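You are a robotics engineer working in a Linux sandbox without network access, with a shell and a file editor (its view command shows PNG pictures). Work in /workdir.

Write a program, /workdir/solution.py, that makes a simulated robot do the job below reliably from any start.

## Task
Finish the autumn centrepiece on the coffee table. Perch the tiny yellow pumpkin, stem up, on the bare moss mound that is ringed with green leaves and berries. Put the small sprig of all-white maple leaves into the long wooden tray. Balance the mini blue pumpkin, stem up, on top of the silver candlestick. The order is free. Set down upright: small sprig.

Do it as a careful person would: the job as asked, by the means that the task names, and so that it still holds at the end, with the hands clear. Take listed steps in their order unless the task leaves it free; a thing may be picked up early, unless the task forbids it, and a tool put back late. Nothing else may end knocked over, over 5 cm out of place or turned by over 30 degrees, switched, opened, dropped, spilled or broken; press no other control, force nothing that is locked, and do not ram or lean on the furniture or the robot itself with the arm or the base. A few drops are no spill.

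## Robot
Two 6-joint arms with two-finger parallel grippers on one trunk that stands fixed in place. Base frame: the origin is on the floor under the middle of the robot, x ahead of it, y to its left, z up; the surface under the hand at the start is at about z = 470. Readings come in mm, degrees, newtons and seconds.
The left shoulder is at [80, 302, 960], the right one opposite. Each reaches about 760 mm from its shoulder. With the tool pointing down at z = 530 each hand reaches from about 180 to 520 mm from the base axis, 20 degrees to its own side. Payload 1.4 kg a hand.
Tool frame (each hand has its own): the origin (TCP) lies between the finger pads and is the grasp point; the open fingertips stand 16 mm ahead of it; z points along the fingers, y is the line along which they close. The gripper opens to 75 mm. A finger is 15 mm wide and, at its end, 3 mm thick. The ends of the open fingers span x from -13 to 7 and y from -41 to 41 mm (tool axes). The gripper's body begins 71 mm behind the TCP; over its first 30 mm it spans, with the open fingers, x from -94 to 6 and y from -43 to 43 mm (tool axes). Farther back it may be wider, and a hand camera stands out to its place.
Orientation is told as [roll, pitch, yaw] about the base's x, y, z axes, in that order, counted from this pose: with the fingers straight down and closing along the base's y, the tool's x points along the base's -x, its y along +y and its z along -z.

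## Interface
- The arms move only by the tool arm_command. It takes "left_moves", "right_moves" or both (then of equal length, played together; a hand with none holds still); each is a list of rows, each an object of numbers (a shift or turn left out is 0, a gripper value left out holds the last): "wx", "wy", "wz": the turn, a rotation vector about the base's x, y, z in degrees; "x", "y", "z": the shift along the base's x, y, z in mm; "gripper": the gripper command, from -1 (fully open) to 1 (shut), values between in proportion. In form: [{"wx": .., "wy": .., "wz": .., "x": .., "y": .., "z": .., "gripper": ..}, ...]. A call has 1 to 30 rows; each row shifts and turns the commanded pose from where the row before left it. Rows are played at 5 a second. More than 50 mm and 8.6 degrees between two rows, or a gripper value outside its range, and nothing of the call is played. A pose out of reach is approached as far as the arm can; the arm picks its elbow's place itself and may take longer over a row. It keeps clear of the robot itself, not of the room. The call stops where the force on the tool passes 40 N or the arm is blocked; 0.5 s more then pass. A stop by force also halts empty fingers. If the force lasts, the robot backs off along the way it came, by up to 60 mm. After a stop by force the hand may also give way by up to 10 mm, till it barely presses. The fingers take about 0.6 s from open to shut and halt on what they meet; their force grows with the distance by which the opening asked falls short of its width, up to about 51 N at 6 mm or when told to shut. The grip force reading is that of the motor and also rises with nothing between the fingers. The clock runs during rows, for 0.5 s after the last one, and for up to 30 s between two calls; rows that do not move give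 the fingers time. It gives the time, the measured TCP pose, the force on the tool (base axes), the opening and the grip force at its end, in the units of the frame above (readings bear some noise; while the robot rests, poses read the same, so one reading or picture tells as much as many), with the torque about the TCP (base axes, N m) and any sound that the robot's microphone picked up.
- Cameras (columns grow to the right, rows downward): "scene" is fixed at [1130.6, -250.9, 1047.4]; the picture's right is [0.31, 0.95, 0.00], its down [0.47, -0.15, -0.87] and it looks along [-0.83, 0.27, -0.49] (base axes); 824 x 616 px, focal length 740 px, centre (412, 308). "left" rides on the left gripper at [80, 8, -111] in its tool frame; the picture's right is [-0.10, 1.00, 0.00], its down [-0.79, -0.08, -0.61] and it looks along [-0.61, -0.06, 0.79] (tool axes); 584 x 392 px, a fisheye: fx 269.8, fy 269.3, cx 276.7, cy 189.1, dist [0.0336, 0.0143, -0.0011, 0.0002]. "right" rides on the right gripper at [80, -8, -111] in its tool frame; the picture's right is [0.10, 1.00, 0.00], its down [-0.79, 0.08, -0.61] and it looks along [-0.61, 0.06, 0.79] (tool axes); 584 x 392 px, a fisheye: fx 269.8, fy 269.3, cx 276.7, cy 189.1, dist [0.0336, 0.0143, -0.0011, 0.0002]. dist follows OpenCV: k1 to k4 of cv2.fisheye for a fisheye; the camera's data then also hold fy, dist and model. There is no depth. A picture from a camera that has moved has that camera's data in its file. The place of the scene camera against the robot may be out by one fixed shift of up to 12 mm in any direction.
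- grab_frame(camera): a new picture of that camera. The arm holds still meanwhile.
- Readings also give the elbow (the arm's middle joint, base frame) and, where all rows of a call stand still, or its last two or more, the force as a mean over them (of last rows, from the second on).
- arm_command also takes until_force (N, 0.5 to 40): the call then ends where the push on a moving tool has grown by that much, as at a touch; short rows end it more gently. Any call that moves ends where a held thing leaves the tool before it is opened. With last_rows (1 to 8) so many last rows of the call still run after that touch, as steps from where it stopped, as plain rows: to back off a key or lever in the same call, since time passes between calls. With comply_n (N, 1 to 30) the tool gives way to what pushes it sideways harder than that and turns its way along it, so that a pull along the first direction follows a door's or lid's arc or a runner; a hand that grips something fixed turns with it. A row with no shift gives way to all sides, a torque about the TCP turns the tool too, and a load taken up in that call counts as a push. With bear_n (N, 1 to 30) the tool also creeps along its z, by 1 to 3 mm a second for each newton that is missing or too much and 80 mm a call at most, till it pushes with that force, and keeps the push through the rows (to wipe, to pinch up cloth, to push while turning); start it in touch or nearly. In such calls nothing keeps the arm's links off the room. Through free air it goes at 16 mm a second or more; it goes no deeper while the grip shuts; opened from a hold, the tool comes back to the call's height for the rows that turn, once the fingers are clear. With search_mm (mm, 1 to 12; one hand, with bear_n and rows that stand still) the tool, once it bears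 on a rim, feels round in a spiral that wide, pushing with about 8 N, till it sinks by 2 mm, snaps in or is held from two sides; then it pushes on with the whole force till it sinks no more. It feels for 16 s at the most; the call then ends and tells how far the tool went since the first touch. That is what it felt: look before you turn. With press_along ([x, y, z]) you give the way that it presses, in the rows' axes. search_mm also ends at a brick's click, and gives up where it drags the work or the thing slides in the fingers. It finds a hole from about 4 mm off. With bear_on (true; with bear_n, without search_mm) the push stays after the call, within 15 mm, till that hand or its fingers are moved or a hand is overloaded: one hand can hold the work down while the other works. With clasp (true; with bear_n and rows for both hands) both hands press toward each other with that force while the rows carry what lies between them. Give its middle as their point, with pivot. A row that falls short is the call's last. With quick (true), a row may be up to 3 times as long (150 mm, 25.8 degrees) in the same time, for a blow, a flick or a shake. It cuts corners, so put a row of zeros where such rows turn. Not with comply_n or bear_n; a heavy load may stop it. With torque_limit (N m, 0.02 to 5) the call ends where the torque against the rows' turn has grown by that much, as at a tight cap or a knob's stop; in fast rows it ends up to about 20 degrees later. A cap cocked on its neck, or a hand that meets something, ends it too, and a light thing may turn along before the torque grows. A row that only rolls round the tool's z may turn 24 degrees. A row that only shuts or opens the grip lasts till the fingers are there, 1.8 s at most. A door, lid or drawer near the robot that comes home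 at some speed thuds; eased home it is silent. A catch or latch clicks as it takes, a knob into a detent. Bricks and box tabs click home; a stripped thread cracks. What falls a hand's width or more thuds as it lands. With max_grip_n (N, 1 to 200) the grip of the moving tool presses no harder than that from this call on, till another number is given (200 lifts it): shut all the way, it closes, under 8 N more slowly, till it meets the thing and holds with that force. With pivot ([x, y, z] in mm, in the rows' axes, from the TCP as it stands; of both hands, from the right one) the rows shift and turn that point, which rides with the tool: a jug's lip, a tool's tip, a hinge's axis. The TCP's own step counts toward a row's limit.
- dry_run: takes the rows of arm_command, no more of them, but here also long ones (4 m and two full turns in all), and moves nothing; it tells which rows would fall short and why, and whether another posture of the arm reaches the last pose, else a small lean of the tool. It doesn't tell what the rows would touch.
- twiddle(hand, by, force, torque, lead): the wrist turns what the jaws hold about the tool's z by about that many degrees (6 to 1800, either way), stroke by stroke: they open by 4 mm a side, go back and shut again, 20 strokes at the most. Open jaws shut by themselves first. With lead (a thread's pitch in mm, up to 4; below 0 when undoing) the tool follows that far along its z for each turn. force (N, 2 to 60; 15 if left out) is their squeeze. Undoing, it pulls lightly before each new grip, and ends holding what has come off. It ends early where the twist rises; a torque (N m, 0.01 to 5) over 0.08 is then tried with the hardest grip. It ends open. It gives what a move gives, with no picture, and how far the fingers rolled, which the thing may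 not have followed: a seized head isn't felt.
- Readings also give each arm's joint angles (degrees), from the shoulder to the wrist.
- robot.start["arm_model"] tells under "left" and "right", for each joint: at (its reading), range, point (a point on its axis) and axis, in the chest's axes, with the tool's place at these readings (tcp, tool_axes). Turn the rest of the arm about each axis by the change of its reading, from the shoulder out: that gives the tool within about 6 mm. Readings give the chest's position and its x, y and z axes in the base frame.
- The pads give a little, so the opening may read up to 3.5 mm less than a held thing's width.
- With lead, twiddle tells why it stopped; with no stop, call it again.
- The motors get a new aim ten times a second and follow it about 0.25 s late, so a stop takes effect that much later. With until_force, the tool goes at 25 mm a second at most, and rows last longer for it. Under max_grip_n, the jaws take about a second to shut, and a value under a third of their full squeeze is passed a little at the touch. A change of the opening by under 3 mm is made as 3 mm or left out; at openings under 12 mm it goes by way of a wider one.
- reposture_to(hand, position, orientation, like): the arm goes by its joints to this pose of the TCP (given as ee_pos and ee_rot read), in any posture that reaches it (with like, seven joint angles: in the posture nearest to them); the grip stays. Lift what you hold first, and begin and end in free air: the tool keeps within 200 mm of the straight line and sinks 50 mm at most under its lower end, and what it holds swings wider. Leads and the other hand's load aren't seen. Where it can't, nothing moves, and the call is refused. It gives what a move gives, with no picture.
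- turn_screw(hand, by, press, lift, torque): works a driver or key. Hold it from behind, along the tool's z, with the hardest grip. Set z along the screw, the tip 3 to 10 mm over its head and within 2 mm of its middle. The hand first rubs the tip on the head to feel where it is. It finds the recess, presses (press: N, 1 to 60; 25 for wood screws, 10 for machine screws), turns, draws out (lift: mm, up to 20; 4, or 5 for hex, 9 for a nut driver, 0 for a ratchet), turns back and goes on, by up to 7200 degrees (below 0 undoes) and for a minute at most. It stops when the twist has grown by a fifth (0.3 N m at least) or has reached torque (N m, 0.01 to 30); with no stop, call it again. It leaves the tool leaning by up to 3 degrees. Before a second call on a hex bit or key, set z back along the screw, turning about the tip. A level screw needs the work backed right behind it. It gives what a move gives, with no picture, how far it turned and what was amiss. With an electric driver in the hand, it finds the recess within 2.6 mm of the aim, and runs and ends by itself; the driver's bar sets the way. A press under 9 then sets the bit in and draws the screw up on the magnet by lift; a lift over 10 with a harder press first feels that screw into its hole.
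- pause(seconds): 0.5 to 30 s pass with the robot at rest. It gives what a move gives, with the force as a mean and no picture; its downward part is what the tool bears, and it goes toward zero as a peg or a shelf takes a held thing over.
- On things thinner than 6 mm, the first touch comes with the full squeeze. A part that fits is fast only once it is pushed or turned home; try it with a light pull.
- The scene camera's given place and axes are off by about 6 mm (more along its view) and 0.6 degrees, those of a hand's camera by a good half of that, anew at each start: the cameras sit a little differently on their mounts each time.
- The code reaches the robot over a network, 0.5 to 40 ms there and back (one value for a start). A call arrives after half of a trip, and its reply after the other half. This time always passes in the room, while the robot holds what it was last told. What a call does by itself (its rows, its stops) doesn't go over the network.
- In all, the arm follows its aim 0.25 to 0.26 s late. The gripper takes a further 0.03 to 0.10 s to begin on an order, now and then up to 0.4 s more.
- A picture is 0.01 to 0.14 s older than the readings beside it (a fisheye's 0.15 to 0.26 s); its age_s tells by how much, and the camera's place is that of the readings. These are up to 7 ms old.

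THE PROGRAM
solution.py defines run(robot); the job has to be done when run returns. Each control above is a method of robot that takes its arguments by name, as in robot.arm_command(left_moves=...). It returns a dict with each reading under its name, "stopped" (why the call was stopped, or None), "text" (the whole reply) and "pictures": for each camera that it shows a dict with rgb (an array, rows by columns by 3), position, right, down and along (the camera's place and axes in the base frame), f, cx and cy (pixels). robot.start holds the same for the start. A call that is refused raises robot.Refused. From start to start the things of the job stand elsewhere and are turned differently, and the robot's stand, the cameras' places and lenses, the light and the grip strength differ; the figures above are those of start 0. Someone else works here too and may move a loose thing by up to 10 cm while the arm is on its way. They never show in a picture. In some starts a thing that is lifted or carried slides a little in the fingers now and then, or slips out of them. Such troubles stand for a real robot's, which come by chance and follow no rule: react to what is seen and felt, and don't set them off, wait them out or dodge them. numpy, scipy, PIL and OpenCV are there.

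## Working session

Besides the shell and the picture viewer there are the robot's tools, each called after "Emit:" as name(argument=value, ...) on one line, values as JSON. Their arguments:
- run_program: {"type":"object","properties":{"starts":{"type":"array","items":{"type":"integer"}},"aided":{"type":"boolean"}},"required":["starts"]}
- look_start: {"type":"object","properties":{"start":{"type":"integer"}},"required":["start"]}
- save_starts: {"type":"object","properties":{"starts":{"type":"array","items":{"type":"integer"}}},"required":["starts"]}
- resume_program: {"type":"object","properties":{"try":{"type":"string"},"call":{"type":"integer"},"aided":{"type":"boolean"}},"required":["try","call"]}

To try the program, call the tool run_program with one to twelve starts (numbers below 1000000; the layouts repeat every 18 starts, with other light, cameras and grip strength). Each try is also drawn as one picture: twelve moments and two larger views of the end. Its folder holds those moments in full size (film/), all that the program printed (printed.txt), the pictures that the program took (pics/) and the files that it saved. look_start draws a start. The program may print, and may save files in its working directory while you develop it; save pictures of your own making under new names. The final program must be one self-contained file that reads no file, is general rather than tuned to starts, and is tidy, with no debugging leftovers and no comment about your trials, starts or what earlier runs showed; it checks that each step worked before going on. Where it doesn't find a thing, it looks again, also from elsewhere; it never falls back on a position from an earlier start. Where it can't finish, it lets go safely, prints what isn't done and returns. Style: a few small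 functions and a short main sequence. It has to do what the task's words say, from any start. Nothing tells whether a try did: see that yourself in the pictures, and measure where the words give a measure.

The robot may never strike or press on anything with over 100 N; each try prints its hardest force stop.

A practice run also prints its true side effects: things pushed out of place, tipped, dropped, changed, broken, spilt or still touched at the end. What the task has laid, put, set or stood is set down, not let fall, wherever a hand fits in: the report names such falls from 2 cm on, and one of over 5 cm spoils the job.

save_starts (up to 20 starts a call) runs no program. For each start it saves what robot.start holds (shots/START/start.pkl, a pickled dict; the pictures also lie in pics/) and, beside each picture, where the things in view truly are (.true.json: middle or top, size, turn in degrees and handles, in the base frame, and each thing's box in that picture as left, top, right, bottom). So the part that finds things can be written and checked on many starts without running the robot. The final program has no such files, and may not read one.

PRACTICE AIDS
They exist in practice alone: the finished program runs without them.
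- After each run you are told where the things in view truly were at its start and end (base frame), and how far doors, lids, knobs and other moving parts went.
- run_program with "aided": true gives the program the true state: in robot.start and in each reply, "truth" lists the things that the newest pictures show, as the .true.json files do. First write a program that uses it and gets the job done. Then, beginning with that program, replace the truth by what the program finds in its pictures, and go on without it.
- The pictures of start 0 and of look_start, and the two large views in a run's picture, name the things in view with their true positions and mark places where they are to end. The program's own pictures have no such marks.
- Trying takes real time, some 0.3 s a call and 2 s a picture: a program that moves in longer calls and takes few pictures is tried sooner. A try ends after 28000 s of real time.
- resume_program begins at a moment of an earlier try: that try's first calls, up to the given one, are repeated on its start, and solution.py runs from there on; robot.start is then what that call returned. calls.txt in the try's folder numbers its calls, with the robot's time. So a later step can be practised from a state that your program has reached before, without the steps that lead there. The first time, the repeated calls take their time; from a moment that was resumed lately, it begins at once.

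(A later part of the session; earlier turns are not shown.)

View /workdir/pics/m.png

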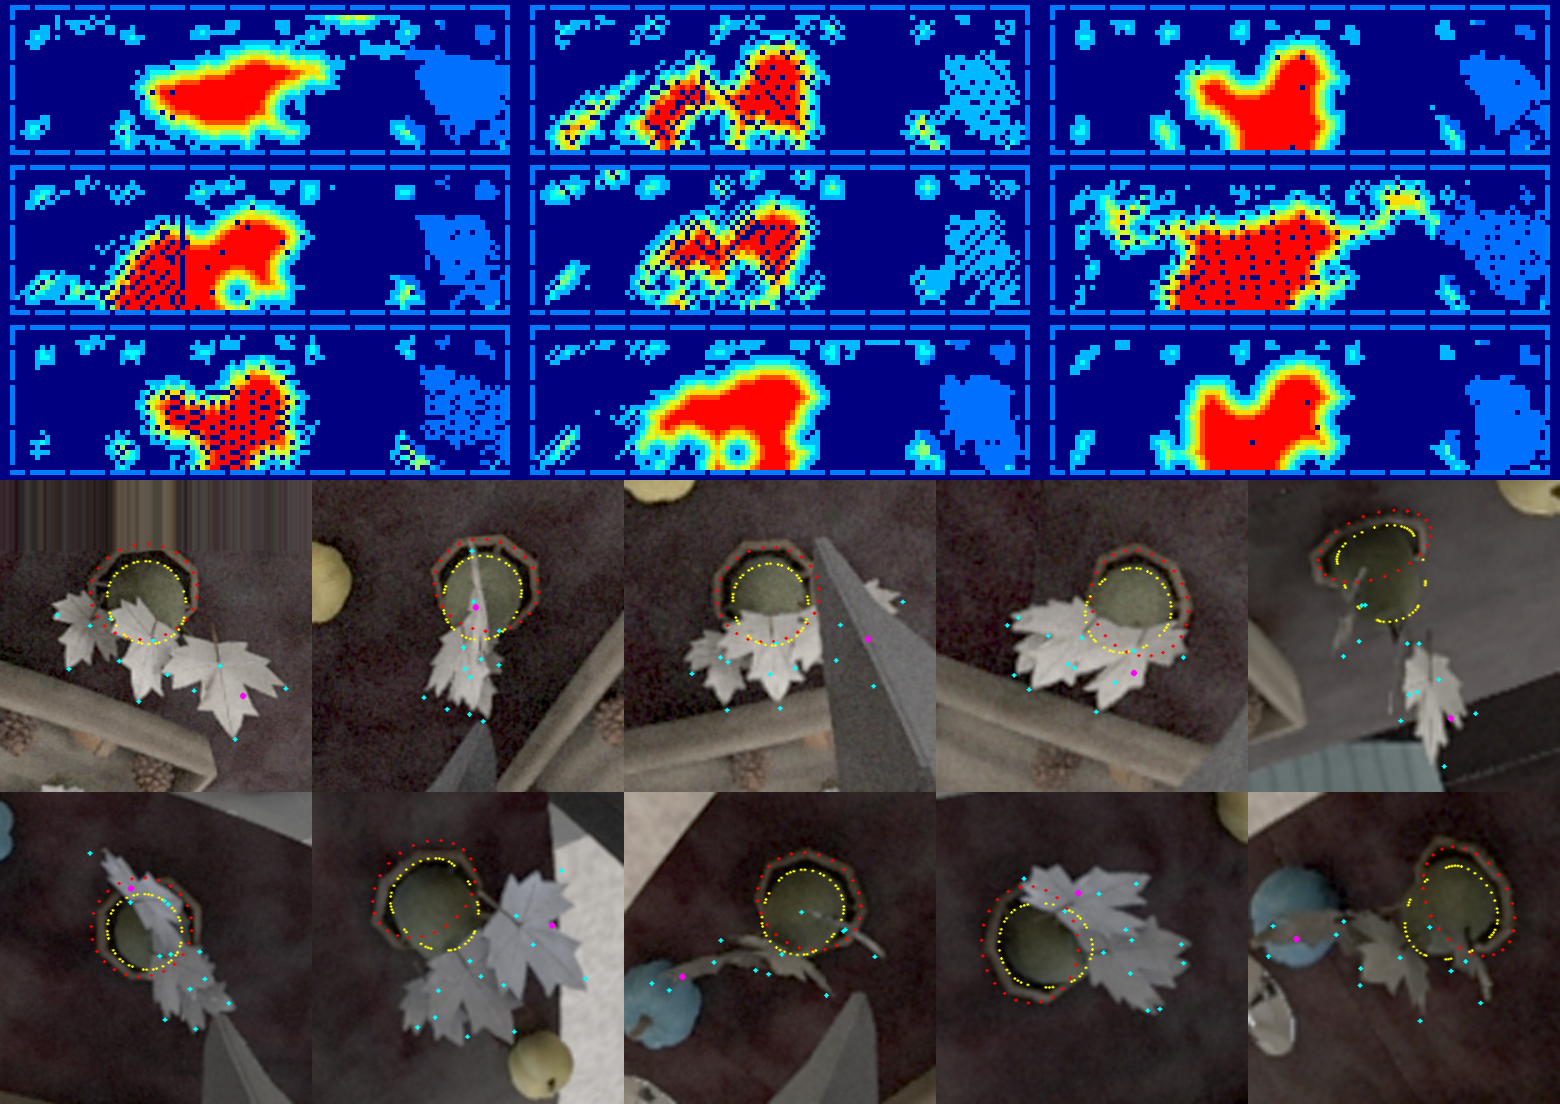

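```bash
cd /workdir && ls . src dev runs && wc -l src/*.py && cat src/a_geometry.py src/b_arm.py src/c_view.py
```

```text
.:
dev
pics
runs
shots
solution.py
src
start0

dev:
_sol.py
a1.py
a2.py
a3.py
a4.py
a5.py
a6.py
a7.py
a8.py
base.py
cam.py
carve.py
colors.pkl
colors.py
colors2.py
errfit.py
errs.pkl
ex1.py
ex2.py
ex3.py
ex4.py
kin.py
lib.py
list.py
mk.sh
mont.py
moundviews.pkl
obs.pkl
obs8.pkl
p_survey.py
sprigviews.pkl
t.py
t_cal.py
t_det.py
t_err.py
t_fing.py
t_glob.py
t_map.py
t_obs.py
t_obs3.py
t_shape.py
tap.py
truepose.py

runs:
002_start1
003_start1
003_start12
003_start7
004_start6
005_start10
007_start10
008_start0
008_start11
008_start14
008_start15
008_start16
008_start2
008_start3
008_start5
008_start8
008_start9

src:
a_geometry.py
b_arm.py
c_view.py
d_things.py
e_calib.py
f_routes.py
g_scene.py
   93 src/a_geometry.py
   89 src/b_arm.py
  137 src/c_view.py
  171 src/d_things.py
   49 src/e_calib.py
   78 src/f_routes.py
   81 src/g_scene.py
  698 total
"""Finish the autumn centrepiece: white sprig into the tray, yellow pumpkin onto the
moss mound, blue pumpkin onto the candlestick.

The hand cameras are first calibrated on the fingers and the tray. Each thing is then
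found by its colour, measured by its outline, carried on a route that is checked
against everything seen, and set down under the camera's eye.
Lengths are in mm, angles in degrees, poses are 4 x 4 matrices in the base frame.
"""
from itertools import product

import cv2
import numpy as np
from scipy.ndimage import map_coordinates
from scipy.spatial import cKDTree
from scipy.spatial.transform import Rotation


class Trouble(Exception):
    """A step did not work out."""


# ---------------------------------------------------------------- geometry

X, Y, Z = np.eye(3)
TOOL_DOWN = np.diag([-1.0, 1.0, -1.0, 1.0])


def unit(v):
    return v / (np.linalg.norm(v, axis=-1, keepdims=True) + 1e-9)


def frame(origin=(0, 0, 0), axes=np.eye(3)):
    pose = np.eye(4)
    pose[:3, :3], pose[:3, 3] = axes, origin
    return pose


def turn(rotation_vector):
    return frame(axes=cv2.Rodrigues(np.radians(np.asarray(rotation_vector, float)))[0])


def carried(pose, points):
    return np.asarray(points) @ pose[:3, :3].T + pose[:3, 3]


def nudged(pose, change):
    """The pose shifted by change[:3] and turned about its origin by change[3:]."""
    return frame(pose[:3, 3] + change[:3], turn(change[3:])[:3, :3] @ pose[:3, :3])


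def change_between(start, end):
    rotation = Rotation.from_matrix(end[:3, :3] @ start[:3, :3].T)
    return np.r_[end[:3, 3] - start[:3, 3], rotation.as_rotvec(degrees=True)]


def distance(start, end):
    return np.linalg.norm(end[:3, 3] - start[:3, 3])


def line(start, end, step):
    """Poses along the straight way from start to end, without the start."""
    change = change_between(start, end)
    count = int(max(distance(start, end) / step, np.linalg.norm(change[3:]) / 7)) + 1
    return [nudged(start, change * (k + 1) / count) for k in range(count)]


def leaning(yaw, tilt):
    """Tool axes that face the way of yaw, the fingers swung forward by tilt."""
    return turn(yaw * Z) @ turn(-tilt * Y) @ TOOL_DOWN


def ring(radius, height, count=12):
    angle = np.arange(count) * 2 * np.pi / count
    return np.c_[radius * np.cos(angle), radius * np.sin(angle), np.full(count, height)]


def lathe(profile, count=12):
    return np.vstack([ring(radius, height, count) for radius, height in profile])


def lattice(*ranges):
    return np.stack(np.meshgrid(*ranges, indexing="ij"), -1).reshape(-1, len(ranges))


def silhouette(points, eye, count=40):
    """Points on the outline of a convex body as seen from eye, and the way outward."""
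    ahead = unit(points.mean(0) - eye)
    side = unit(np.cross(ahead, [0.6, 0.8, 0.0]))
    outward = ring(1, 0, count) @ np.array([side, np.cross(ahead, side), ahead])
    rays = (points - eye) / ((points - eye) @ ahead)[:, None]
    return points[np.argmax(rays @ outward.T, axis=0)], outward


# ---------------------------------------------------------------- arms

UPPER_ARM, FOREARM, FOREARM_KINK, WRIST_LINK = 264.0, 252.2, 13.76, 74.0
WRIST_TO_TCP = np.array([44.0, 0.0, 166.3])
WRIST_SAG = 0.8
FULL_OPENING, GRIP_FORCE = 75.0, 35.0


class Arm:
    """One arm. Its poses are true ones: the readings with the joint errors taken out."""

    def __init__(self, robot, side):
        self.robot, self.side, self.reading = robot, side, robot.start
        self.sign = 1 if side == "left" else -1
        self.base = np.array([60.0, 300.0 * self.sign, robot.start["chest position"][2]])
        self.joint_errors = np.zeros(6)
        ahead = unit(np.array([-0.609, -0.060 * self.sign, 0.791]))
        right = unit(np.array([-0.097 * self.sign, 0.995, 0.0]))
        axes = np.array([right, np.cross(ahead, right), ahead]).T
        self.mount = frame([80.5, 7.8 * self.sign, -110.8], axes)
        self.mount_error = np.zeros(3)
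        self.load, self.hold = None, None

    def angles(self, pose):
        """Joint angles for a tool pose; out of reach, the elbow is straight."""
        cross = pose[:3, 3] - pose[:3, :3] @ WRIST_TO_TCP - self.base
        swing = np.degrees(np.arctan2(cross[1], cross[0]))
        tool = turn(-swing * Z)[:3, :3] @ pose[:3, :3]
        tilt = np.arctan2(tool[0, 2], -tool[2, 2])
        out = np.hypot(cross[0], cross[1]) - 20 - WRIST_LINK * np.sin(tilt)
        up = cross[2] + WRIST_LINK * np.cos(tilt)
        cosine = (out ** 2 + up ** 2 - UPPER_ARM ** 2 - FOREARM ** 2) / (2 * UPPER_ARM * FOREARM)
        elbow = np.arccos(np.clip(cosine, -1, 1))
        shoulder = np.arctan2(out, up) - np.arctan2(FOREARM * np.sin(elbow), UPPER_ARM + FOREARM * np.cos(elbow))
        front = np.array([np.cos(tilt), 0, np.sin(tilt)]) @ tool
        pitch = np.pi - tilt - shoulder - elbow - np.radians(FOREARM_KINK)
        return np.r_[swing, np.degrees([shoulder, elbow, pitch, np.arcsin(tool[1, 2]), np.arctan2(front[1], -front[0])])]

    def linkage(self, angles):
        """Tool pose for joint angles, and a point on each joint's axis."""
        axes = [Z, Y, Y, Y, -X, Z]
        links = [20 * X, UPPER_ARM * Z, FOREARM * Z, WRIST_LINK * Z, 0 * Z, WRIST_TO_TCP]
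        pose, points = frame(self.base), []
        for axis, angle, link in zip(axes, angles + [0, 0, 0, FOREARM_KINK, 0, 0], links):
            points.append(pose[:3, 3])
            pose = pose @ turn(angle * axis) @ frame(link)
        return pose, np.array(points)

    def corrected(self, pose, sense=1):
        """The true pose for a read one, or with sense -1 the other way round."""
        angles = self.angles(pose)
        sag = WRIST_SAG * np.sin(np.radians(angles[1:4].sum() + FOREARM_KINK))
        return self.linkage(angles + sense * (self.joint_errors + [0, 0, 0, sag, 0, 0]))[0]

    @property
    def pose(self):
        axes = Rotation.from_euler("xyz", self.reading[self.side + "_ee_rot"], degrees=True).as_matrix()
        return self.corrected(frame(self.reading[self.side + "_ee_pos"], axes) @ TOOL_DOWN)

    @property
    def opening(self):
        return self.reading[self.side + "_width"]

    def command(self, rows, **options):
        for first in range(0, len(rows), 30):
            self.reading = self.robot.arm_command(**{self.side + "_moves": rows[first:first + 30]}, **options)
            if self.reading["stopped"]:
                raise Trouble(f"the {self.side} arm was stopped: {self.reading['stopped']}")

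    def follow(self, poses):
        """Go through the poses, one a row, and come to rest."""
        read = [self.corrected(pose, -1) for pose in [self.pose, *poses]]
        changes = [change_between(a, b) for a, b in zip(read, read[1:])]
        self.command([dict(zip(("x", "y", "z", "wx", "wy", "wz"), c.tolist())) for c in changes] + [{}])

    def move(self, target, step=15, within=np.inf):
        """Go straight to the target, then work off what the joints' friction leaves."""
        for _ in range(10):
            self.follow(line(self.pose, target, step))
            if distance(self.pose, target) < within:
                break

    def grip(self, opening):
        self.command([{"gripper": 1 - 2 * opening / FULL_OPENING}, {}], max_grip_n=GRIP_FORCE)

    def look(self):
        return View(self, self.robot.grab_frame(camera=self.side)["pictures"][self.side])


# ---------------------------------------------------------------- pictures

# log(green / red), log(green / blue) and log(brightness), all against the grey gripper
COLOURS = {
    "table": (-0.27, -0.02, -0.9), "sheen": (-0.14, -0.06, -0.2), "wood": (-0.10, 0.16, 0.2),
    "cone": (-0.26, 0.21, -0.3), "moss": (0.01, 0.28, 0.2), "pale": (-0.03, 0.02, 0.6),
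    "green": (0.13, 0.11, 0.8), "blue": (0.38, -0.15, 0.2), "yellow": (-0.11, 0.55, 0.9),
}
FINGER = np.array([[5, 0, 16], [-4, 0, 16], [7, 2, 13], [7, 0, -65], [7, 27, -65], [-60, 0, -65], [-60, 25, -65]])
PALM = lattice([-94, 8], np.linspace(-65, 65, 5), [-125, -62])


def sample(image, pixels):
    return map_coordinates(image, [pixels[..., 1], pixels[..., 0]], order=1, mode="nearest")


class View:
    """A picture of a hand camera: where it was taken, its colours and what the hand hides."""

    def __init__(self, arm, picture):
        self.arm, self.lens = arm, picture
        axes = np.array([picture["right"], picture["down"], picture["along"]]).T
        self.read_pose = frame(picture["position"], axes) @ np.linalg.inv(arm.mount)
        self.settle()
        rgb = picture["rgb"].astype(np.float32)
        grey = np.median(np.vstack([rgb[335:365, 230:340].reshape(-1, 3), rgb[300:320, 190:370].reshape(-1, 3)]), 0)
        self.rgb = cv2.GaussianBlur(rgb, (0, 0), 0.8) / grey
        self.colours = self.classify(rgb * grey.mean() / grey, grey.mean())
        self.free = np.zeros(rgb.shape[:2], np.uint8)
        cv2.circle(self.free, (round(picture["cx"]), round(picture["cy"])), 290, 1, -1)
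        self.free[:3], self.free[:, :3] = 0, 0
        finger = FINGER + Y * arm.opening / 2
        for part in (PALM, finger, finger * [1, -1, 1]):
            self.hide(carried(self.hand, part))

    @staticmethod
    def classify(rgb, grey):
        """For each named colour, a map of how likely each pixel is to be of it."""
        red, green, blue = cv2.split(np.log(cv2.GaussianBlur(rgb, (0, 0), 1.5) + 6))
        shade = np.dstack([green - red, green - blue, green - np.log(grey + 6)])
        misfit = np.array([np.square((shade - c) / [0.05, 0.05, 0.6]).sum(2) for c in COLOURS.values()], np.float32)
        likeness = np.exp((misfit.min(0) - misfit) / 2)
        return dict(zip(COLOURS, likeness / likeness.sum(0)))

    def hide(self, points):
        """Leave out the part of the picture that a convex body covers."""
        outline = cv2.convexHull(np.int32(self.project(points)))
        cv2.fillConvexPoly(self.free, outline, 0)
        cv2.polylines(self.free, [outline], True, 0, 7)

    def settle(self):
        """Work out where hand and camera were, by the arm's present calibration."""
        self.hand = self.arm.corrected(self.read_pose)
        self.camera = self.hand @ frame(self.arm.mount_error) @ self.arm.mount

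    def project(self, points):
        camera, lens = self.camera, self.lens
        ray = (points - camera[:3, 3]) @ camera[:3, :3]
        off_axis = np.hypot(ray[..., 0], ray[..., 1]) + 1e-9
        angle = np.arctan2(off_axis, ray[..., 2])
        scale = angle * np.polyval([*lens["dist"][::-1], 1], angle ** 2) / off_axis
        return ray[..., :2] * scale[..., None] * [lens["f"], lens["fy"]] + [lens["cx"], lens["cy"]]

    def value(self, image, pixels):
        column, row = np.moveaxis(np.clip(pixels + 0.5, 0, np.array(image.shape[::-1]) - 1).astype(int), -1, 0)
        return image[row, column]


def colour_share(views, colours, points):
    """How much of the given colours the views show at each group of points (groups, points, 3)."""
    shown, seen = 0.0, 0.0
    for view in views:
        pixels = view.project(points)
        free = view.value(view.free, pixels)
        shown += (view.value(sum(view.colours[c] for c in colours), pixels) * free).mean(-1)
        seen += free.mean(-1)
    return shown / (seen + 0.1)


def edge_shifts(image, pixels, normals, reach):
    """How far along its normal each pixel has an edge, and how strong that is.

    A one-channel image has to fall outward there; in a colour image any step counts.
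    """
    steps = np.arange(-reach - 1.5, reach + 1.6, 0.5)
    spots = pixels[:, None] + steps[:, None] * normals[:, None]
    sideways = (normals[:, ::-1] * [1.5, -1.5])[:, None]
    profiles = np.array([sum(sample(channel, spots + k * sideways) for k in (-1, 0, 1)) / 3
                         for channel in cv2.split(image)])
    drops = profiles[..., :-6] - profiles[..., 6:]
    strength = drops[0] if len(drops) == 1 else np.linalg.norm(drops, axis=0)
    shifts = steps[3:-3]
    best = np.argmax(strength * np.exp(-0.5 * (shifts / (1.2 * reach)) ** 2), axis=1)
    return shifts[best], np.maximum(strength[np.arange(len(best)), best], 0)


def fit(outlines, start, spread, reaches, guess=None):
    """Adjust parameters until a model's outlines lie on the edges in the pictures.

    outlines(x) lists (image, mask, pixels, normals). Returns the parameters and the share
    of the visible outline that found its edge.
    """
    start, spread = np.asarray(start, float), np.asarray(spread, float)
    x = start if guess is None else guess
    for reach in reaches:
        parts = outlines(x)
        pixels, normals = (np.vstack([part[k] for part in parts]) for k in (2, 3))
        seen = np.concatenate([sample(mask, p) for _, mask, p, _ in parts]) > 0
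        shifts, strength = np.hstack([edge_shifts(image, p, n, reach) for image, _, p, n in parts])
        if seen.sum() < 8:
            return start, 0.0
        trust = seen * np.minimum(strength / (np.median(strength[seen]) + 1e-6), 1)
        slopes = np.array([((np.vstack([part[2] for part in outlines(x + step)]) - pixels) * normals).sum(1) / 0.05
                           for step in np.diag(spread * 0.05)]).T
        step = np.zeros(len(x))
        for _ in range(8):
            weighted = slopes.T * trust / (1 + ((shifts - slopes @ step) / (0.25 * reach)) ** 2)
            step = np.linalg.solve(weighted @ slopes + np.eye(len(x)), weighted @ shifts + (start - x) / spread)
        x = x + step * spread
    return x, np.mean(abs(shifts - slopes @ step)[seen] < 1.5)


def traced(view, image, points, outward, mask=None):
    """One entry for fit: an outline in space as it lies in a view."""
    pixels = view.project(points)
    ahead = unit(points - view.camera[:3, 3])
    along = view.project(points + np.cross(ahead, outward)) - pixels
    return image, view.free if mask is None else mask, pixels, unit(along[:, ::-1] * [1, -1])


def traced_edge(view, image, start, end, outward, count, mask=None):
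    """The same for a straight edge; outward tells roughly which side is outside."""
    points = np.linspace(start, end, 2 * count + 1)[1::2]
    across = unit(np.cross(points - view.camera[:3, 3], end - start))
    return traced(view, image, points, across * np.sign(across @ outward)[:, None], mask)
```

```bash
cd /workdir && cat src/d_things.py src/e_calib.py
```

```text
# ---------------------------------------------------------------- things

TABLE_HEIGHT = 470.0


class Thing:
    """Something round, made of convex bodies that are given as (radius, height) profiles.

    It is searched for by its colours and measured by its outline, in a picture that is
    tinted to bring it out. Its pose has its origin in the middle of its foot.
    """

    opening = FULL_OPENING

    def __init__(self, name, colours, tint, profiles, bulk=()):
        self.name, self.colours, self.tint, self.pose = name, colours, tint, np.eye(4)
        self.bodies = [lathe(profile, 60) for profile in profiles]
        self.cloud = lathe([point for profile in (*profiles, bulk) for point in profile], 20)
        self.height = np.vstack(self.bodies)[:, 2].max()

    @property
    def place(self):
        return self.pose[:3, 3]

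    def tinted(self, view):
        return view.rgb if self.tint is None else view.rgb @ np.float32(self.tint)

    def outlines(self, view, image, pose):
        return [traced(view, image, *silhouette(carried(pose, body), view.camera[:3, 3])) for body in self.bodies]

    def search(self, views, places):
        """Take the one of the places where the views show its colours best, if any does."""
        inside, outside = (np.vstack([ring(scale * body[:, 0].max(), body[:, 2].mean(), 10) for body in self.bodies])
                           @ self.pose[:3, :3].T for scale in (0.72, 1.5))
        score = colour_share(views, self.colours, places[:, None] + inside)
        places, score = places[score > 0.25], score[score > 0.25]
        score -= 0.7 * colour_share(views, self.colours, places[:, None] + outside)
        self.score = score.max(initial=0)
        if score.max(initial=0) < 0.25:
            return False
        self.pose = frame(places[score.argmax()], self.pose[:3, :3])
        return True

    def measure(self, views, spread):
        """Shift it until its outline fits the views; tells how much of the outline does."""
        images = [self.tinted(view) for view in views]

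        def outlines(shift):
            return [part for view, image in zip(views, images)
                    for part in self.outlines(view, image, frame(shift) @ self.pose)]

        shift, match = fit(outlines, np.zeros(3), spread, (10, 7, 5, 3, 3))
        self.pose = frame(shift) @ self.pose
        self.match = match
        return match

    def find(self, views, places):
        self.pose = frame(self.place)
        return self.search(views, places) and self.measure(views, [8, 8, 3]) > 0.25

    def track(self, view):
        """Bring its place up to date from a close view, where it should still be about the same."""
        before = self.pose
        nearby = self.place + lattice(np.arange(-39, 40, 3), np.arange(-39, 40, 3), [0])
        if not self.search([view], nearby) or self.measure([view], [5, 5, 2]) < 0.3 or distance(before, self.pose) > 30:
            raise Trouble(f"the {self.name} is not where it was")


class Pumpkin(Thing):
    def __init__(self, name, colour, tint, radius, height):
        angle = np.radians(np.arange(-85, 86, 10))
        profile = np.c_[radius * np.cos(angle) ** 0.75, height / 2 * (1 + np.sign(angle) * abs(np.sin(angle)) ** 0.75)]
        super().__init__(name, [colour], tint, [profile], [(4, height + 10)])
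        self.width = 2 * radius
        self.grips = [(frame((height / 2 + 1) * Z) @ leaning(0, tilt) @ frame([3, 0, -3]), (tilt - 12) ** 2 / 150)
                      for tilt in (-10, 0, 12, 20, 27, 33, 38, 42, 46)]

    def stances(self):
        return [self.pose @ turn(yaw * Z) for yaw in range(0, 360, 10)]


class Sprig(Thing):
    """A moss dome with three stiff leaves. It is held by the tallest leaf."""

    opening, width = 44.0, 0.0
    # the foot of each leaf's blade and its three main tips
    LEAVES = np.array([[(-34, -2, 77), (-37, 10, 124), (-68, -9, 91), (-3, 4, 92)],
                       [(3, -0.5, 67), (11, 13, 109), (32, -14, 84), (-25, 15, 82)],
                       [(35, 8, 52), (43, 23, 78), (55, 0, 64), (14, 22, 59)]])
    PINCH, PINCH_NORMAL = np.array([-44, 0.5, 97]), unit(np.array([-0.195, 0.937, -0.29]))

    def __init__(self):
        super().__init__("white sprig", ["moss"], (-0.6, 1.6, -1.0),
                         [[(23.5, 5), (23.5, 20), (20.5, 33), (13, 44), (3, 49)]], [(34, 3)])
        feet, tips = self.LEAVES[:, :1], self.LEAVES[:, 1:]
        self.veins = np.vstack([(feet + share * (tips - feet)).reshape(-1, 3) for share in (0.25, 0.5, 0.7, 0.85)])
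        self.cloud = np.vstack([self.cloud, self.veins, self.LEAVES.reshape(-1, 3)])
        self.grips = []
        for angle, side in product((-15, 0, 15, 30, 45, 60), (1, -1)):
            down = unit(np.cross(self.PINCH_NORMAL, np.cross(self.PINCH_NORMAL, Z)))
            ahead, across = carried(turn(-angle * self.PINCH_NORMAL), down), side * self.PINCH_NORMAL
            axes = np.array([np.cross(across, ahead), across, ahead]).T
            self.grips.append((frame(self.PINCH, axes) @ frame([3, 0, -2]), (angle - 20) ** 2 / 300))

    def stances(self):
        return [self.pose]

    def find(self, views, places):
        if not super().find(views, places):
            return False
        poses = [self.pose @ turn(yaw * Z) for yaw in range(0, 360, 2)]
        score = colour_share(views, ["pale"], np.array([carried(pose, self.veins) for pose in poses]))
        self.pose = poses[np.convolve(np.tile(score, 3), np.hanning(9), "same")[180:360].argmax()]
        self.leaf_score = np.round(score, 2)
        return score.max() > 0.35


class Tray:
    """The long wooden tray; its pose has its origin under its middle."""

    HALF, RIM, FLOOR = np.array([105.0, 350.0, 0.0]), 42.0, 8.0
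    name, pose = "wooden tray", None

    def tinted(self, view):
        return view.rgb @ np.float32([-0.3, 1.6, -1.0])

    def outlines(self, view, image, pose):
        """The foot of the walls that face the camera and the top of the others."""
        eye = carried(np.linalg.inv(pose), view.camera[:3, 3])
        parts = []
        for out, along, count in [(X, Y, 36), (-X, Y, 36), (Y, X, 12), (-Y, X, 12)]:
            facing = (eye - out * self.HALF) @ out > 0
            middle = out * self.HALF + (0 if facing else self.RIM) * Z
            ends = carried(pose, [middle - along * self.HALF, middle + along * self.HALF])
            parts.append(traced_edge(view, image, *ends, pose[:3, :3] @ (out + (-Z if facing else Z)), count))
        return parts

    def border(self, margin, height, step):
        x, y, _ = self.HALF + margin
        return np.vstack([lattice([-x, x], np.arange(-y, y + 1, step), [height]),
                          lattice(np.arange(-x, x + 1, step), [-y, y], [height])])

    def search(self, views):
        """Look for a wood-coloured oblong with no wood round it."""
        places = lattice(np.arange(350, 800, 12), np.arange(-400, 400, 12), [TABLE_HEIGHT])
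        best = 0.3
        for yaw in range(-20, 21, 5):
            inner, outer = (colour_share(views, ["wood", "cone"],
                                         places[:, None] + carried(turn(yaw * Z), self.border(margin, 25, 80)))
                            for margin in (-22, 28))
            if max(inner - outer) > best:
                best, self.pose = max(inner - outer), frame(places[np.argmax(inner - outer)]) @ turn(yaw * Z)
        return self.pose is not None

    def depth(self, points):
        """How far inside its outline points lie, seen from above."""
        return (self.HALF - abs(carried(np.linalg.inv(self.pose), points)))[..., :2].min(-1)

    def floor(self, step, margin=30):
        x, y, _ = self.HALF - margin
        return carried(self.pose, lattice(np.arange(-x, x + 1, step), np.arange(-y, y + 1, step), [self.FLOOR]))

    def map(self, views):
        """Points on its walls and in its contents, which are taken to be about as tall as wide."""
        spots = self.floor(7, 14) + 22 * Z
        filled = colour_share(views, ["pale", "green", "moss", "cone"], spots[:, None]) > 0.6
        tops = np.minimum(cKDTree(spots[~filled]).query(spots)[0] * 3.2, 118)
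        layers = [spots[filled & (tops >= rise)] + rise * Z for rise in range(-14, 119, 12)]
        return np.vstack([*layers, carried(self.pose, self.border(-4, self.RIM, 8))])


# ---------------------------------------------------------------- calibration

# the outline of an open finger as its camera sees it: start, end and the way outward
FINGER_EDGES = [((-3.9, 37.5, 16), (-18.9, 37.5, 0), -Y), ((-18.9, 37.5, 0), (-34.1, 37.5, -25), -Y),
                ((7, 38.9, 13), (7, 44.8, -16), Y), ((7, 44.8, -16), (7, 57.3, -45), Y),
                ((5.1, 37.7, 16), (5.1, 38.7, 16), X + Z)]


def calibrate_mount(arm, views):
    """Find how the camera sits on the hand from the open fingers: they are grey in every view."""
    stack = np.array([view.rgb for view in views])
    fingers = -np.minimum(abs(np.diff(stack, axis=3)).sum(3).mean(0) + 0.5 * stack[..., 1].std(0), 0.45)
    view, everywhere = views[0], np.ones(fingers.shape)

    def outlines(shift):
        arm.mount_error = shift
        view.settle()
        return [traced_edge(view, fingers, *carried(view.hand, np.array([start, end]) * mirror),
                            view.hand[:3, :3] @ (mirror * out), 10, everywhere)
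                for start, end, out in FINGER_EDGES for mirror in (np.ones(3), np.array([1, -1, 1]))]

    outlines(fit(outlines, np.zeros(3), [2, 2, 2.5], (16, 12, 8, 5, 3, 3))[0])


def calibrate_joints(arms, views, marks, tinted, reaches):
    """Fit the arms' joint errors and the places of the marks, which stand on the table, to all views."""
    usual = [frame([350, 200 * arm.sign, 800]) @ TOOL_DOWN for arm in arms]
    images = [[tinted(mark, view) for mark in marks] for view in views]
    poses = [mark.pose @ frame((TABLE_HEIGHT - mark.pose[2, 3]) * Z) for mark in marks]

    def outlines(x):
        for arm, pose, error in zip(arms, usual, x[:12].reshape(2, 6)):
            arm.joint_errors = arm.angles(nudged(pose, error)) - arm.angles(pose)
        for mark, pose, shift in zip(marks, poses, x[14:].reshape(-1, 2)):
            mark.pose = frame([*shift, x[12]]) @ pose @ turn(x[13] * Z)
        for view in views:
            view.settle()
        return [part for view, row in zip(views, images) for mark, image in zip(marks, row)
                for part in mark.outlines(view, image, mark.pose)]

    spread = 2 * [1.5, 1.5, 1.5, 2.5, 2.5, 2.5] + [0.5, 5] + [50, 50] * len(marks)
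    guess = np.zeros(len(spread))
    guess[:12] = np.ravel([change_between(pose, arm.linkage(arm.angles(pose) + arm.joint_errors)[0])
                           for arm, pose in zip(arms, usual)])
    x, match = fit(outlines, 0 * guess, spread, reaches, guess)
    outlines(x)
    return match
```

```bash
cd /workdir && cat src/f_routes.py src/g_scene.py dev/tap.py dev/mk.sh dev/lib.py dev/t_det.py
```

```text
# ---------------------------------------------------------------- routes

JOINT_RANGES = np.array([[-140, 140], [-80, 114], [20, 155], [-84, 84], [-84, 84], [-114, 114]])
CROSSBAR_MIDDLE, CROSSBAR_HALF, COLUMN_RADIUS = np.array([20, 0, 826]), np.array([140, 420, 31]), 85

# balls (x, y, z, radius) that fill a finger, from its pad on, and the rest of the hand
FINGER_BALLS = np.array([[x, radius, z, radius] for z, back, radius in [(13, -10, 3), (0, -16, 4), (-16, -26, 6),
                                                                        (-34, -38, 9), (-54, -48, 13)]
                         for x in np.linspace(7 - radius, back, 3)])
BODY_BALLS = np.array([[x, y, -90, 21] for x in (-12, -44, -76) for y in (-50, -17, 17, 50)]
                      + [[80, 0, -111, 22], [45, 0, -125, 22], [-44, 0, -130, 48], [-44, 0, -170, 50]])


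def backed(pose, way):
    return pose @ frame(-way * Z)


def raised(pose, way):
    return frame(way * Z) @ pose


def ease(arm, pose):
    """The arm's least margin to its joint limits (degrees) and to the robot's trunk (mm)."""
    angles = arm.angles(pose)
    margin = min((angles - JOINT_RANGES[:, 0]).min(), (JOINT_RANGES[:, 1] - angles).min())
    if margin < 0:
        return margin
    joints = arm.linkage(angles)[1]
    parts = np.vstack([joints[2:4].mean(0), joints[3:5], carried(pose, [[80, 0, -111], [-44, 0, -90], [0, 0, 0]])])
    to_crossbar = np.linalg.norm(np.maximum(abs(parts - CROSSBAR_MIDDLE) - CROSSBAR_HALF, 0), axis=1)
    to_column = np.hypot(parts[:, 0], parts[:, 1]) - COLUMN_RADIUS
    return min(margin, (np.minimum(to_crossbar, to_column) - [50, 70, 65, 40, 80, 50]).min())


def hand_balls(opening, load=np.empty((0, 3))):
    """Balls that fill the hand and its load, in the tool frame."""
    finger = FINGER_BALLS + [0, opening / 2, 0, 0]
    return np.vstack([finger, finger * [1, -1, 1, 1], BODY_BALLS, np.c_[load, np.zeros(len(load))]])


def gaps(obstacles, pose, balls):
    """The room round each ball. The table is flat and well known, so it may be passed closer."""
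    centres = carried(pose, balls[:, :3])
    above_table = centres[:, 2] - balls[:, 3] - TABLE_HEIGHT
    return np.minimum(obstacles.query(centres, distance_upper_bound=100)[0] - balls[:, 3], 3 * above_table + 12)


def swing(arm, start, end):
    """Poses on the way from start to end if the joints turn evenly."""
    first, last = arm.angles(start), arm.angles(end)
    count = int(np.max(abs(last - first) / [3, 3, 4, 6, 6, 6])) + 2
    corners = [arm.linkage(angles)[0] for angles in np.linspace(first, last, count)]
    return [pose for a, b in zip(corners, corners[1:]) for pose in line(a, b, 35)]


def travel(arm, goal, obstacles):
    """Go up, across and down to the goal: with a load as low as leaves room, without one high."""
    balls = hand_balls(arm.opening, carried(arm.hold, arm.load.cloud)) if arm.load else hand_balls(arm.opening)
    start, routes = arm.pose, []
    ends = [(end, gaps(obstacles, end, balls).min()) for end in (start, goal)]
    for height in TABLE_HEIGHT + np.arange(0 if arm.load else 200, 330, 25):
        up, over = (raised(end, max(height - end[2, 3], 0)) for end in (start, goal))
        across = swing(arm, up, over)
        if min(ease(arm, pose) for pose in across) > min(ease(arm, start), 0) - 5:
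            lack = max(min(35, *(room - 3 + 0.3 * distance(end, pose) for end, room in ends))
                       - gaps(obstacles, pose, balls).min() for pose in across)
            routes.append((max(lack, 0), height, up, across))
            if lack <= 0:
                break
    if not routes or min(routes)[0] > 20:
        raise Trouble(f"there is no free way for the {arm.side} arm")
    _, _, up, across = min(routes)
    if distance(start, up) > 1:
        arm.move(up, step=25)
    arm.follow(across)
    arm.move(goal, step=25, within=6)


# ---------------------------------------------------------------- the scene

# x, y, z, yaw and tilt of the left hand; the right one mirrors them
LOOKOUTS = [(330, 430, 750, 15, -6), (320, 200, 740, -10, -6), (360, -10, 730, -35, 12),
            (470, 130, 700, -25, 32), (430, 230, 700, 30, 25), (450, 380, 700, -35, 20)]
PARKING = (290, 480, 800, 20, 0)


class Scene:
    """The two arms and what they know of the table."""

    def __init__(self, robot):
        self.arms = [Arm(robot, side) for side in ("left", "right")]
        self.tray, self.sprig = Tray(), Sprig()
        self.yellow = Pumpkin("yellow pumpkin", "yellow", (0.3, 1.0, -1.3), 25.4, 39)
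        self.blue = Pumpkin("blue pumpkin", "blue", (-1.5, 0.5, 1.0), 29.0, 45)
        self.candlestick = Thing("candlestick", ["pale"], None, [[(44.6, 0), (44.6, 3)], [(21.3, 140)]],
                                 [(28, 14)] + [(15, height) for height in range(24, 140, 9)])
        self.mound = Thing("moss mound", ["moss"], (-0.3, 1.6, -1.3), [[(27.3, 63)]],
                           [(32, 10), (32, 35), (55, 70), (70, 85), (85, 100), (65, 115)])
        self.loose = [self.sprig, self.yellow, self.blue, self.candlestick]
        self.fixed, self.views = np.zeros((1, 3)), []

    def obstacles(self, *but):
        but += tuple(arm.load for arm in self.arms)
        return cKDTree(np.vstack([self.fixed] + [carried(thing.pose, thing.cloud)
                                                 for thing in (*self.loose, self.mound) if thing not in but]))

    def go(self, arm, x, y, z, yaw, tilt):
        travel(arm, frame([x, y * arm.sign, z]) @ leaning(yaw * arm.sign, tilt), self.obstacles())

    def make_way(self, arm):
        """Park the other arm."""
        for other in self.arms:
            if other is not arm and distance(other.pose, frame(np.multiply(PARKING[:3], [1, other.sign, 1]))) > 40:
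                self.go(other, *PARKING)

    def tour(self, arm):
        """Views of the table from all lookouts of one arm."""
        self.make_way(arm)
        views = []
        for lookout in LOOKOUTS:
            self.go(arm, *lookout)
            views.append(arm.look())
            if arm.load:
                views[-1].hide(carried(views[-1].hand @ arm.hold, arm.load.cloud))
        return views

    def places(self):
        """Where a loose thing could be: on the table, on the tray's floor or on its support."""
        table = lattice(np.arange(150, 820, 8), np.arange(-680, 680, 8), [TABLE_HEIGHT])
        floor = self.tray.floor(8)
        floor = floor[self.obstacles(*self.loose).query(floor + 22 * Z)[0] > 15]
        tops = [support.place + lattice([-8, 0, 8], [-8, 0, 8], [support.height])
                for support in (self.mound, self.candlestick)]
        return np.vstack([table[self.tray.depth(table) < -15], floor, *tops])

    def survey(self):
        """Look at everything with both hands, calibrate on it and map the tray."""
        for arm in self.arms[::-1]:
            views = self.tour(arm)
            calibrate_mount(arm, views)
            self.views += views
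        self.understand()

    def understand(self):
        for view in self.views:
            view.settle()
        if not self.tray.search(self.views):
            raise Trouble("the tray was not found")
        calibrate_joints(self.arms, self.views, [self.tray], lambda _, view: cv2.GaussianBlur(
            1 - view.colours["table"] - view.colours["sheen"], (0, 0), 3), (30, 24, 16, 10, 8))
        marks = [thing for thing in self.loose[1:] if thing.find(self.views, self.places())]
        self.match = calibrate_joints(self.arms, self.views, [self.tray, *marks], lambda mark, view: mark.tinted(view), (7, 5, 3))
        self.mound.find(self.views, self.tray.floor(6))
        contents = self.tray.map(self.views)
        round_mound = contents - self.mound.place
        self.fixed = contents[(np.hypot(*round_mound.T[:2]) > 95) | (round_mound[:, 2] < 45)]
        self.sprig.find(self.views, self.places())




import pickle as _pickle, time as _time
np.set_printoptions(precision=1, suppress=True, linewidth=200)
LOG = []
def note(*a):
    print(*a, file=open('notes.txt', 'a'))
class Tap:
    def __init__(s, robot):
        s.robot, s.start, s.Refused = robot, robot.start, robot.Refused
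        LOG.append(('start', {}, robot.start))
    def __getattr__(s, name):
        def call(**kw):
            r = getattr(s.robot, name)(**kw)
            LOG.append((name, kw, r))
            return r
        return call
_run = run
def run(robot):
    try:
        _run(Tap(robot))
    finally:
        _pickle.dump(LOG, open('log.pkl', 'wb'))
#!/bin/bash
cd /workdir; cat src/*.py "$@" > solution.py; python -c "import ast;ast.parse(open('solution.py').read())"
import glob,pickle,sys,time
src=''.join(open(f).read() for f in sorted(glob.glob('/workdir/src/*.py')))
import os
if open('/workdir/dev/_sol.py').read()!=src:
    open(f'/tmp/_sol{os.getpid()}','w').write(src);os.system(f'cp /tmp/_sol{os.getpid()} /workdir/dev/_s{os.getpid()}; mv /workdir/dev/_s{os.getpid()} /workdir/dev/_sol.py')
from _sol import *
import _sol
from cam import bright,draw,grid
np.set_printoptions(precision=1,suppress=True,linewidth=200)
class Fake:
    def __init__(s,start): s.start=start
def dots(im,uv,col=(255,0,0),r=1):
    for u in uv:
        if np.isfinite(u).all() and abs(u).max()<3000: cv2.circle(im,tuple(np.round(u*16).astype(int)),int(r*16),col,-1,cv2.LINE_AA,4)
from kin import truth
def load(run):
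    L=pickle.load(open(f'/workdir/runs/{run}/log.pkl','rb'));st=L[0][2];rb=Fake(st)
    arms={h:Arm(rb,h) for h in('left','right')};V=[];tr=[]
    for h in arms: V.append(View(arms[h],st['pictures'][h]))
    for n,kw,r in L[1:]:
        if n=='arm_command':
            for h in arms:
                if h+'_moves' in kw: arms[h].reading=r
        if n=='grab_frame' and kw['camera'] in arms:
            v=View(arms[kw['camera']],r['pictures'][kw['camera']]);v.truth={t['name']:t for t in r.get('truth',[])};v.width=v.arm.opening;V.append(v)
    return list(arms.values()),V,L
from lib import *
NM=dict(blue='mini pumpkin',yellow='tiny yellow pumpkin',candlestick='candlestick',mound='moss mound with leaves and berries',sprig='white leaf pick')
def true_place(T,k):
    t=T[NM[k]];p=np.array([*t['centre'][:2],t['foot_top_z'][0]+(k=='sprig')])
    if k=='mound': p+=[6,-8,1]
    if k=='sprig': p+=carried(turn(t['yaw']*Z),[9.9,-2.1,0])
    return p
def scene_of(run,n=12):
    arms,V,L=load(run);sc=Scene(Fake(L[0][2]));sc.arms=arms;sc.views=V[2:2+n]
    for a in arms: calibrate_mount(a,[v for v in sc.views if v.arm is a])
    sc.understand();return sc,V,L
if __name__=='__main__':
  for run in sys.argv[1:]:
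    t=time.time();sc,V,L=scene_of(run);s=int(run.split('start')[1]);T=truth(s%18);o=''
    tc=np.array(T['moss mound with leaves and berries']['centre'][:2])+[2,-284];off=sc.tray.pose[:3,3]-[*tc,470]
    for k in NM: th=getattr(sc,k);o+=f'{k[0]} {th.score:.2f} {th.match:.2f} {th.place-true_place(T,k)-off*[1,1,0]} '
    yaw=np.degrees(np.arctan2(sc.sprig.pose[1,0],sc.sprig.pose[0,0]))
    print(s,off,round(sc.match,2),o,'yaw',round((yaw-T['white leaf pick']['yaw']+180)%360-180),sc.sprig.leaf_score.max(),len(sc.fixed),round(time.time()-t),flush=True)
    for v in sc.views: v.colours={k:c.astype('float16') for k,c in v.colours.items() if k in('table','sheen')};v.rgb=None;v.lens={k:w for k,w in v.lens.items() if k!='rgb'}
    for a in sc.arms: a.robot=None;a.reading={k:w for k,w in a.reading.items() if k!='pictures'}
    pickle.dump(sc,open(f'/tmp/scene{s}.pkl','wb'))
```

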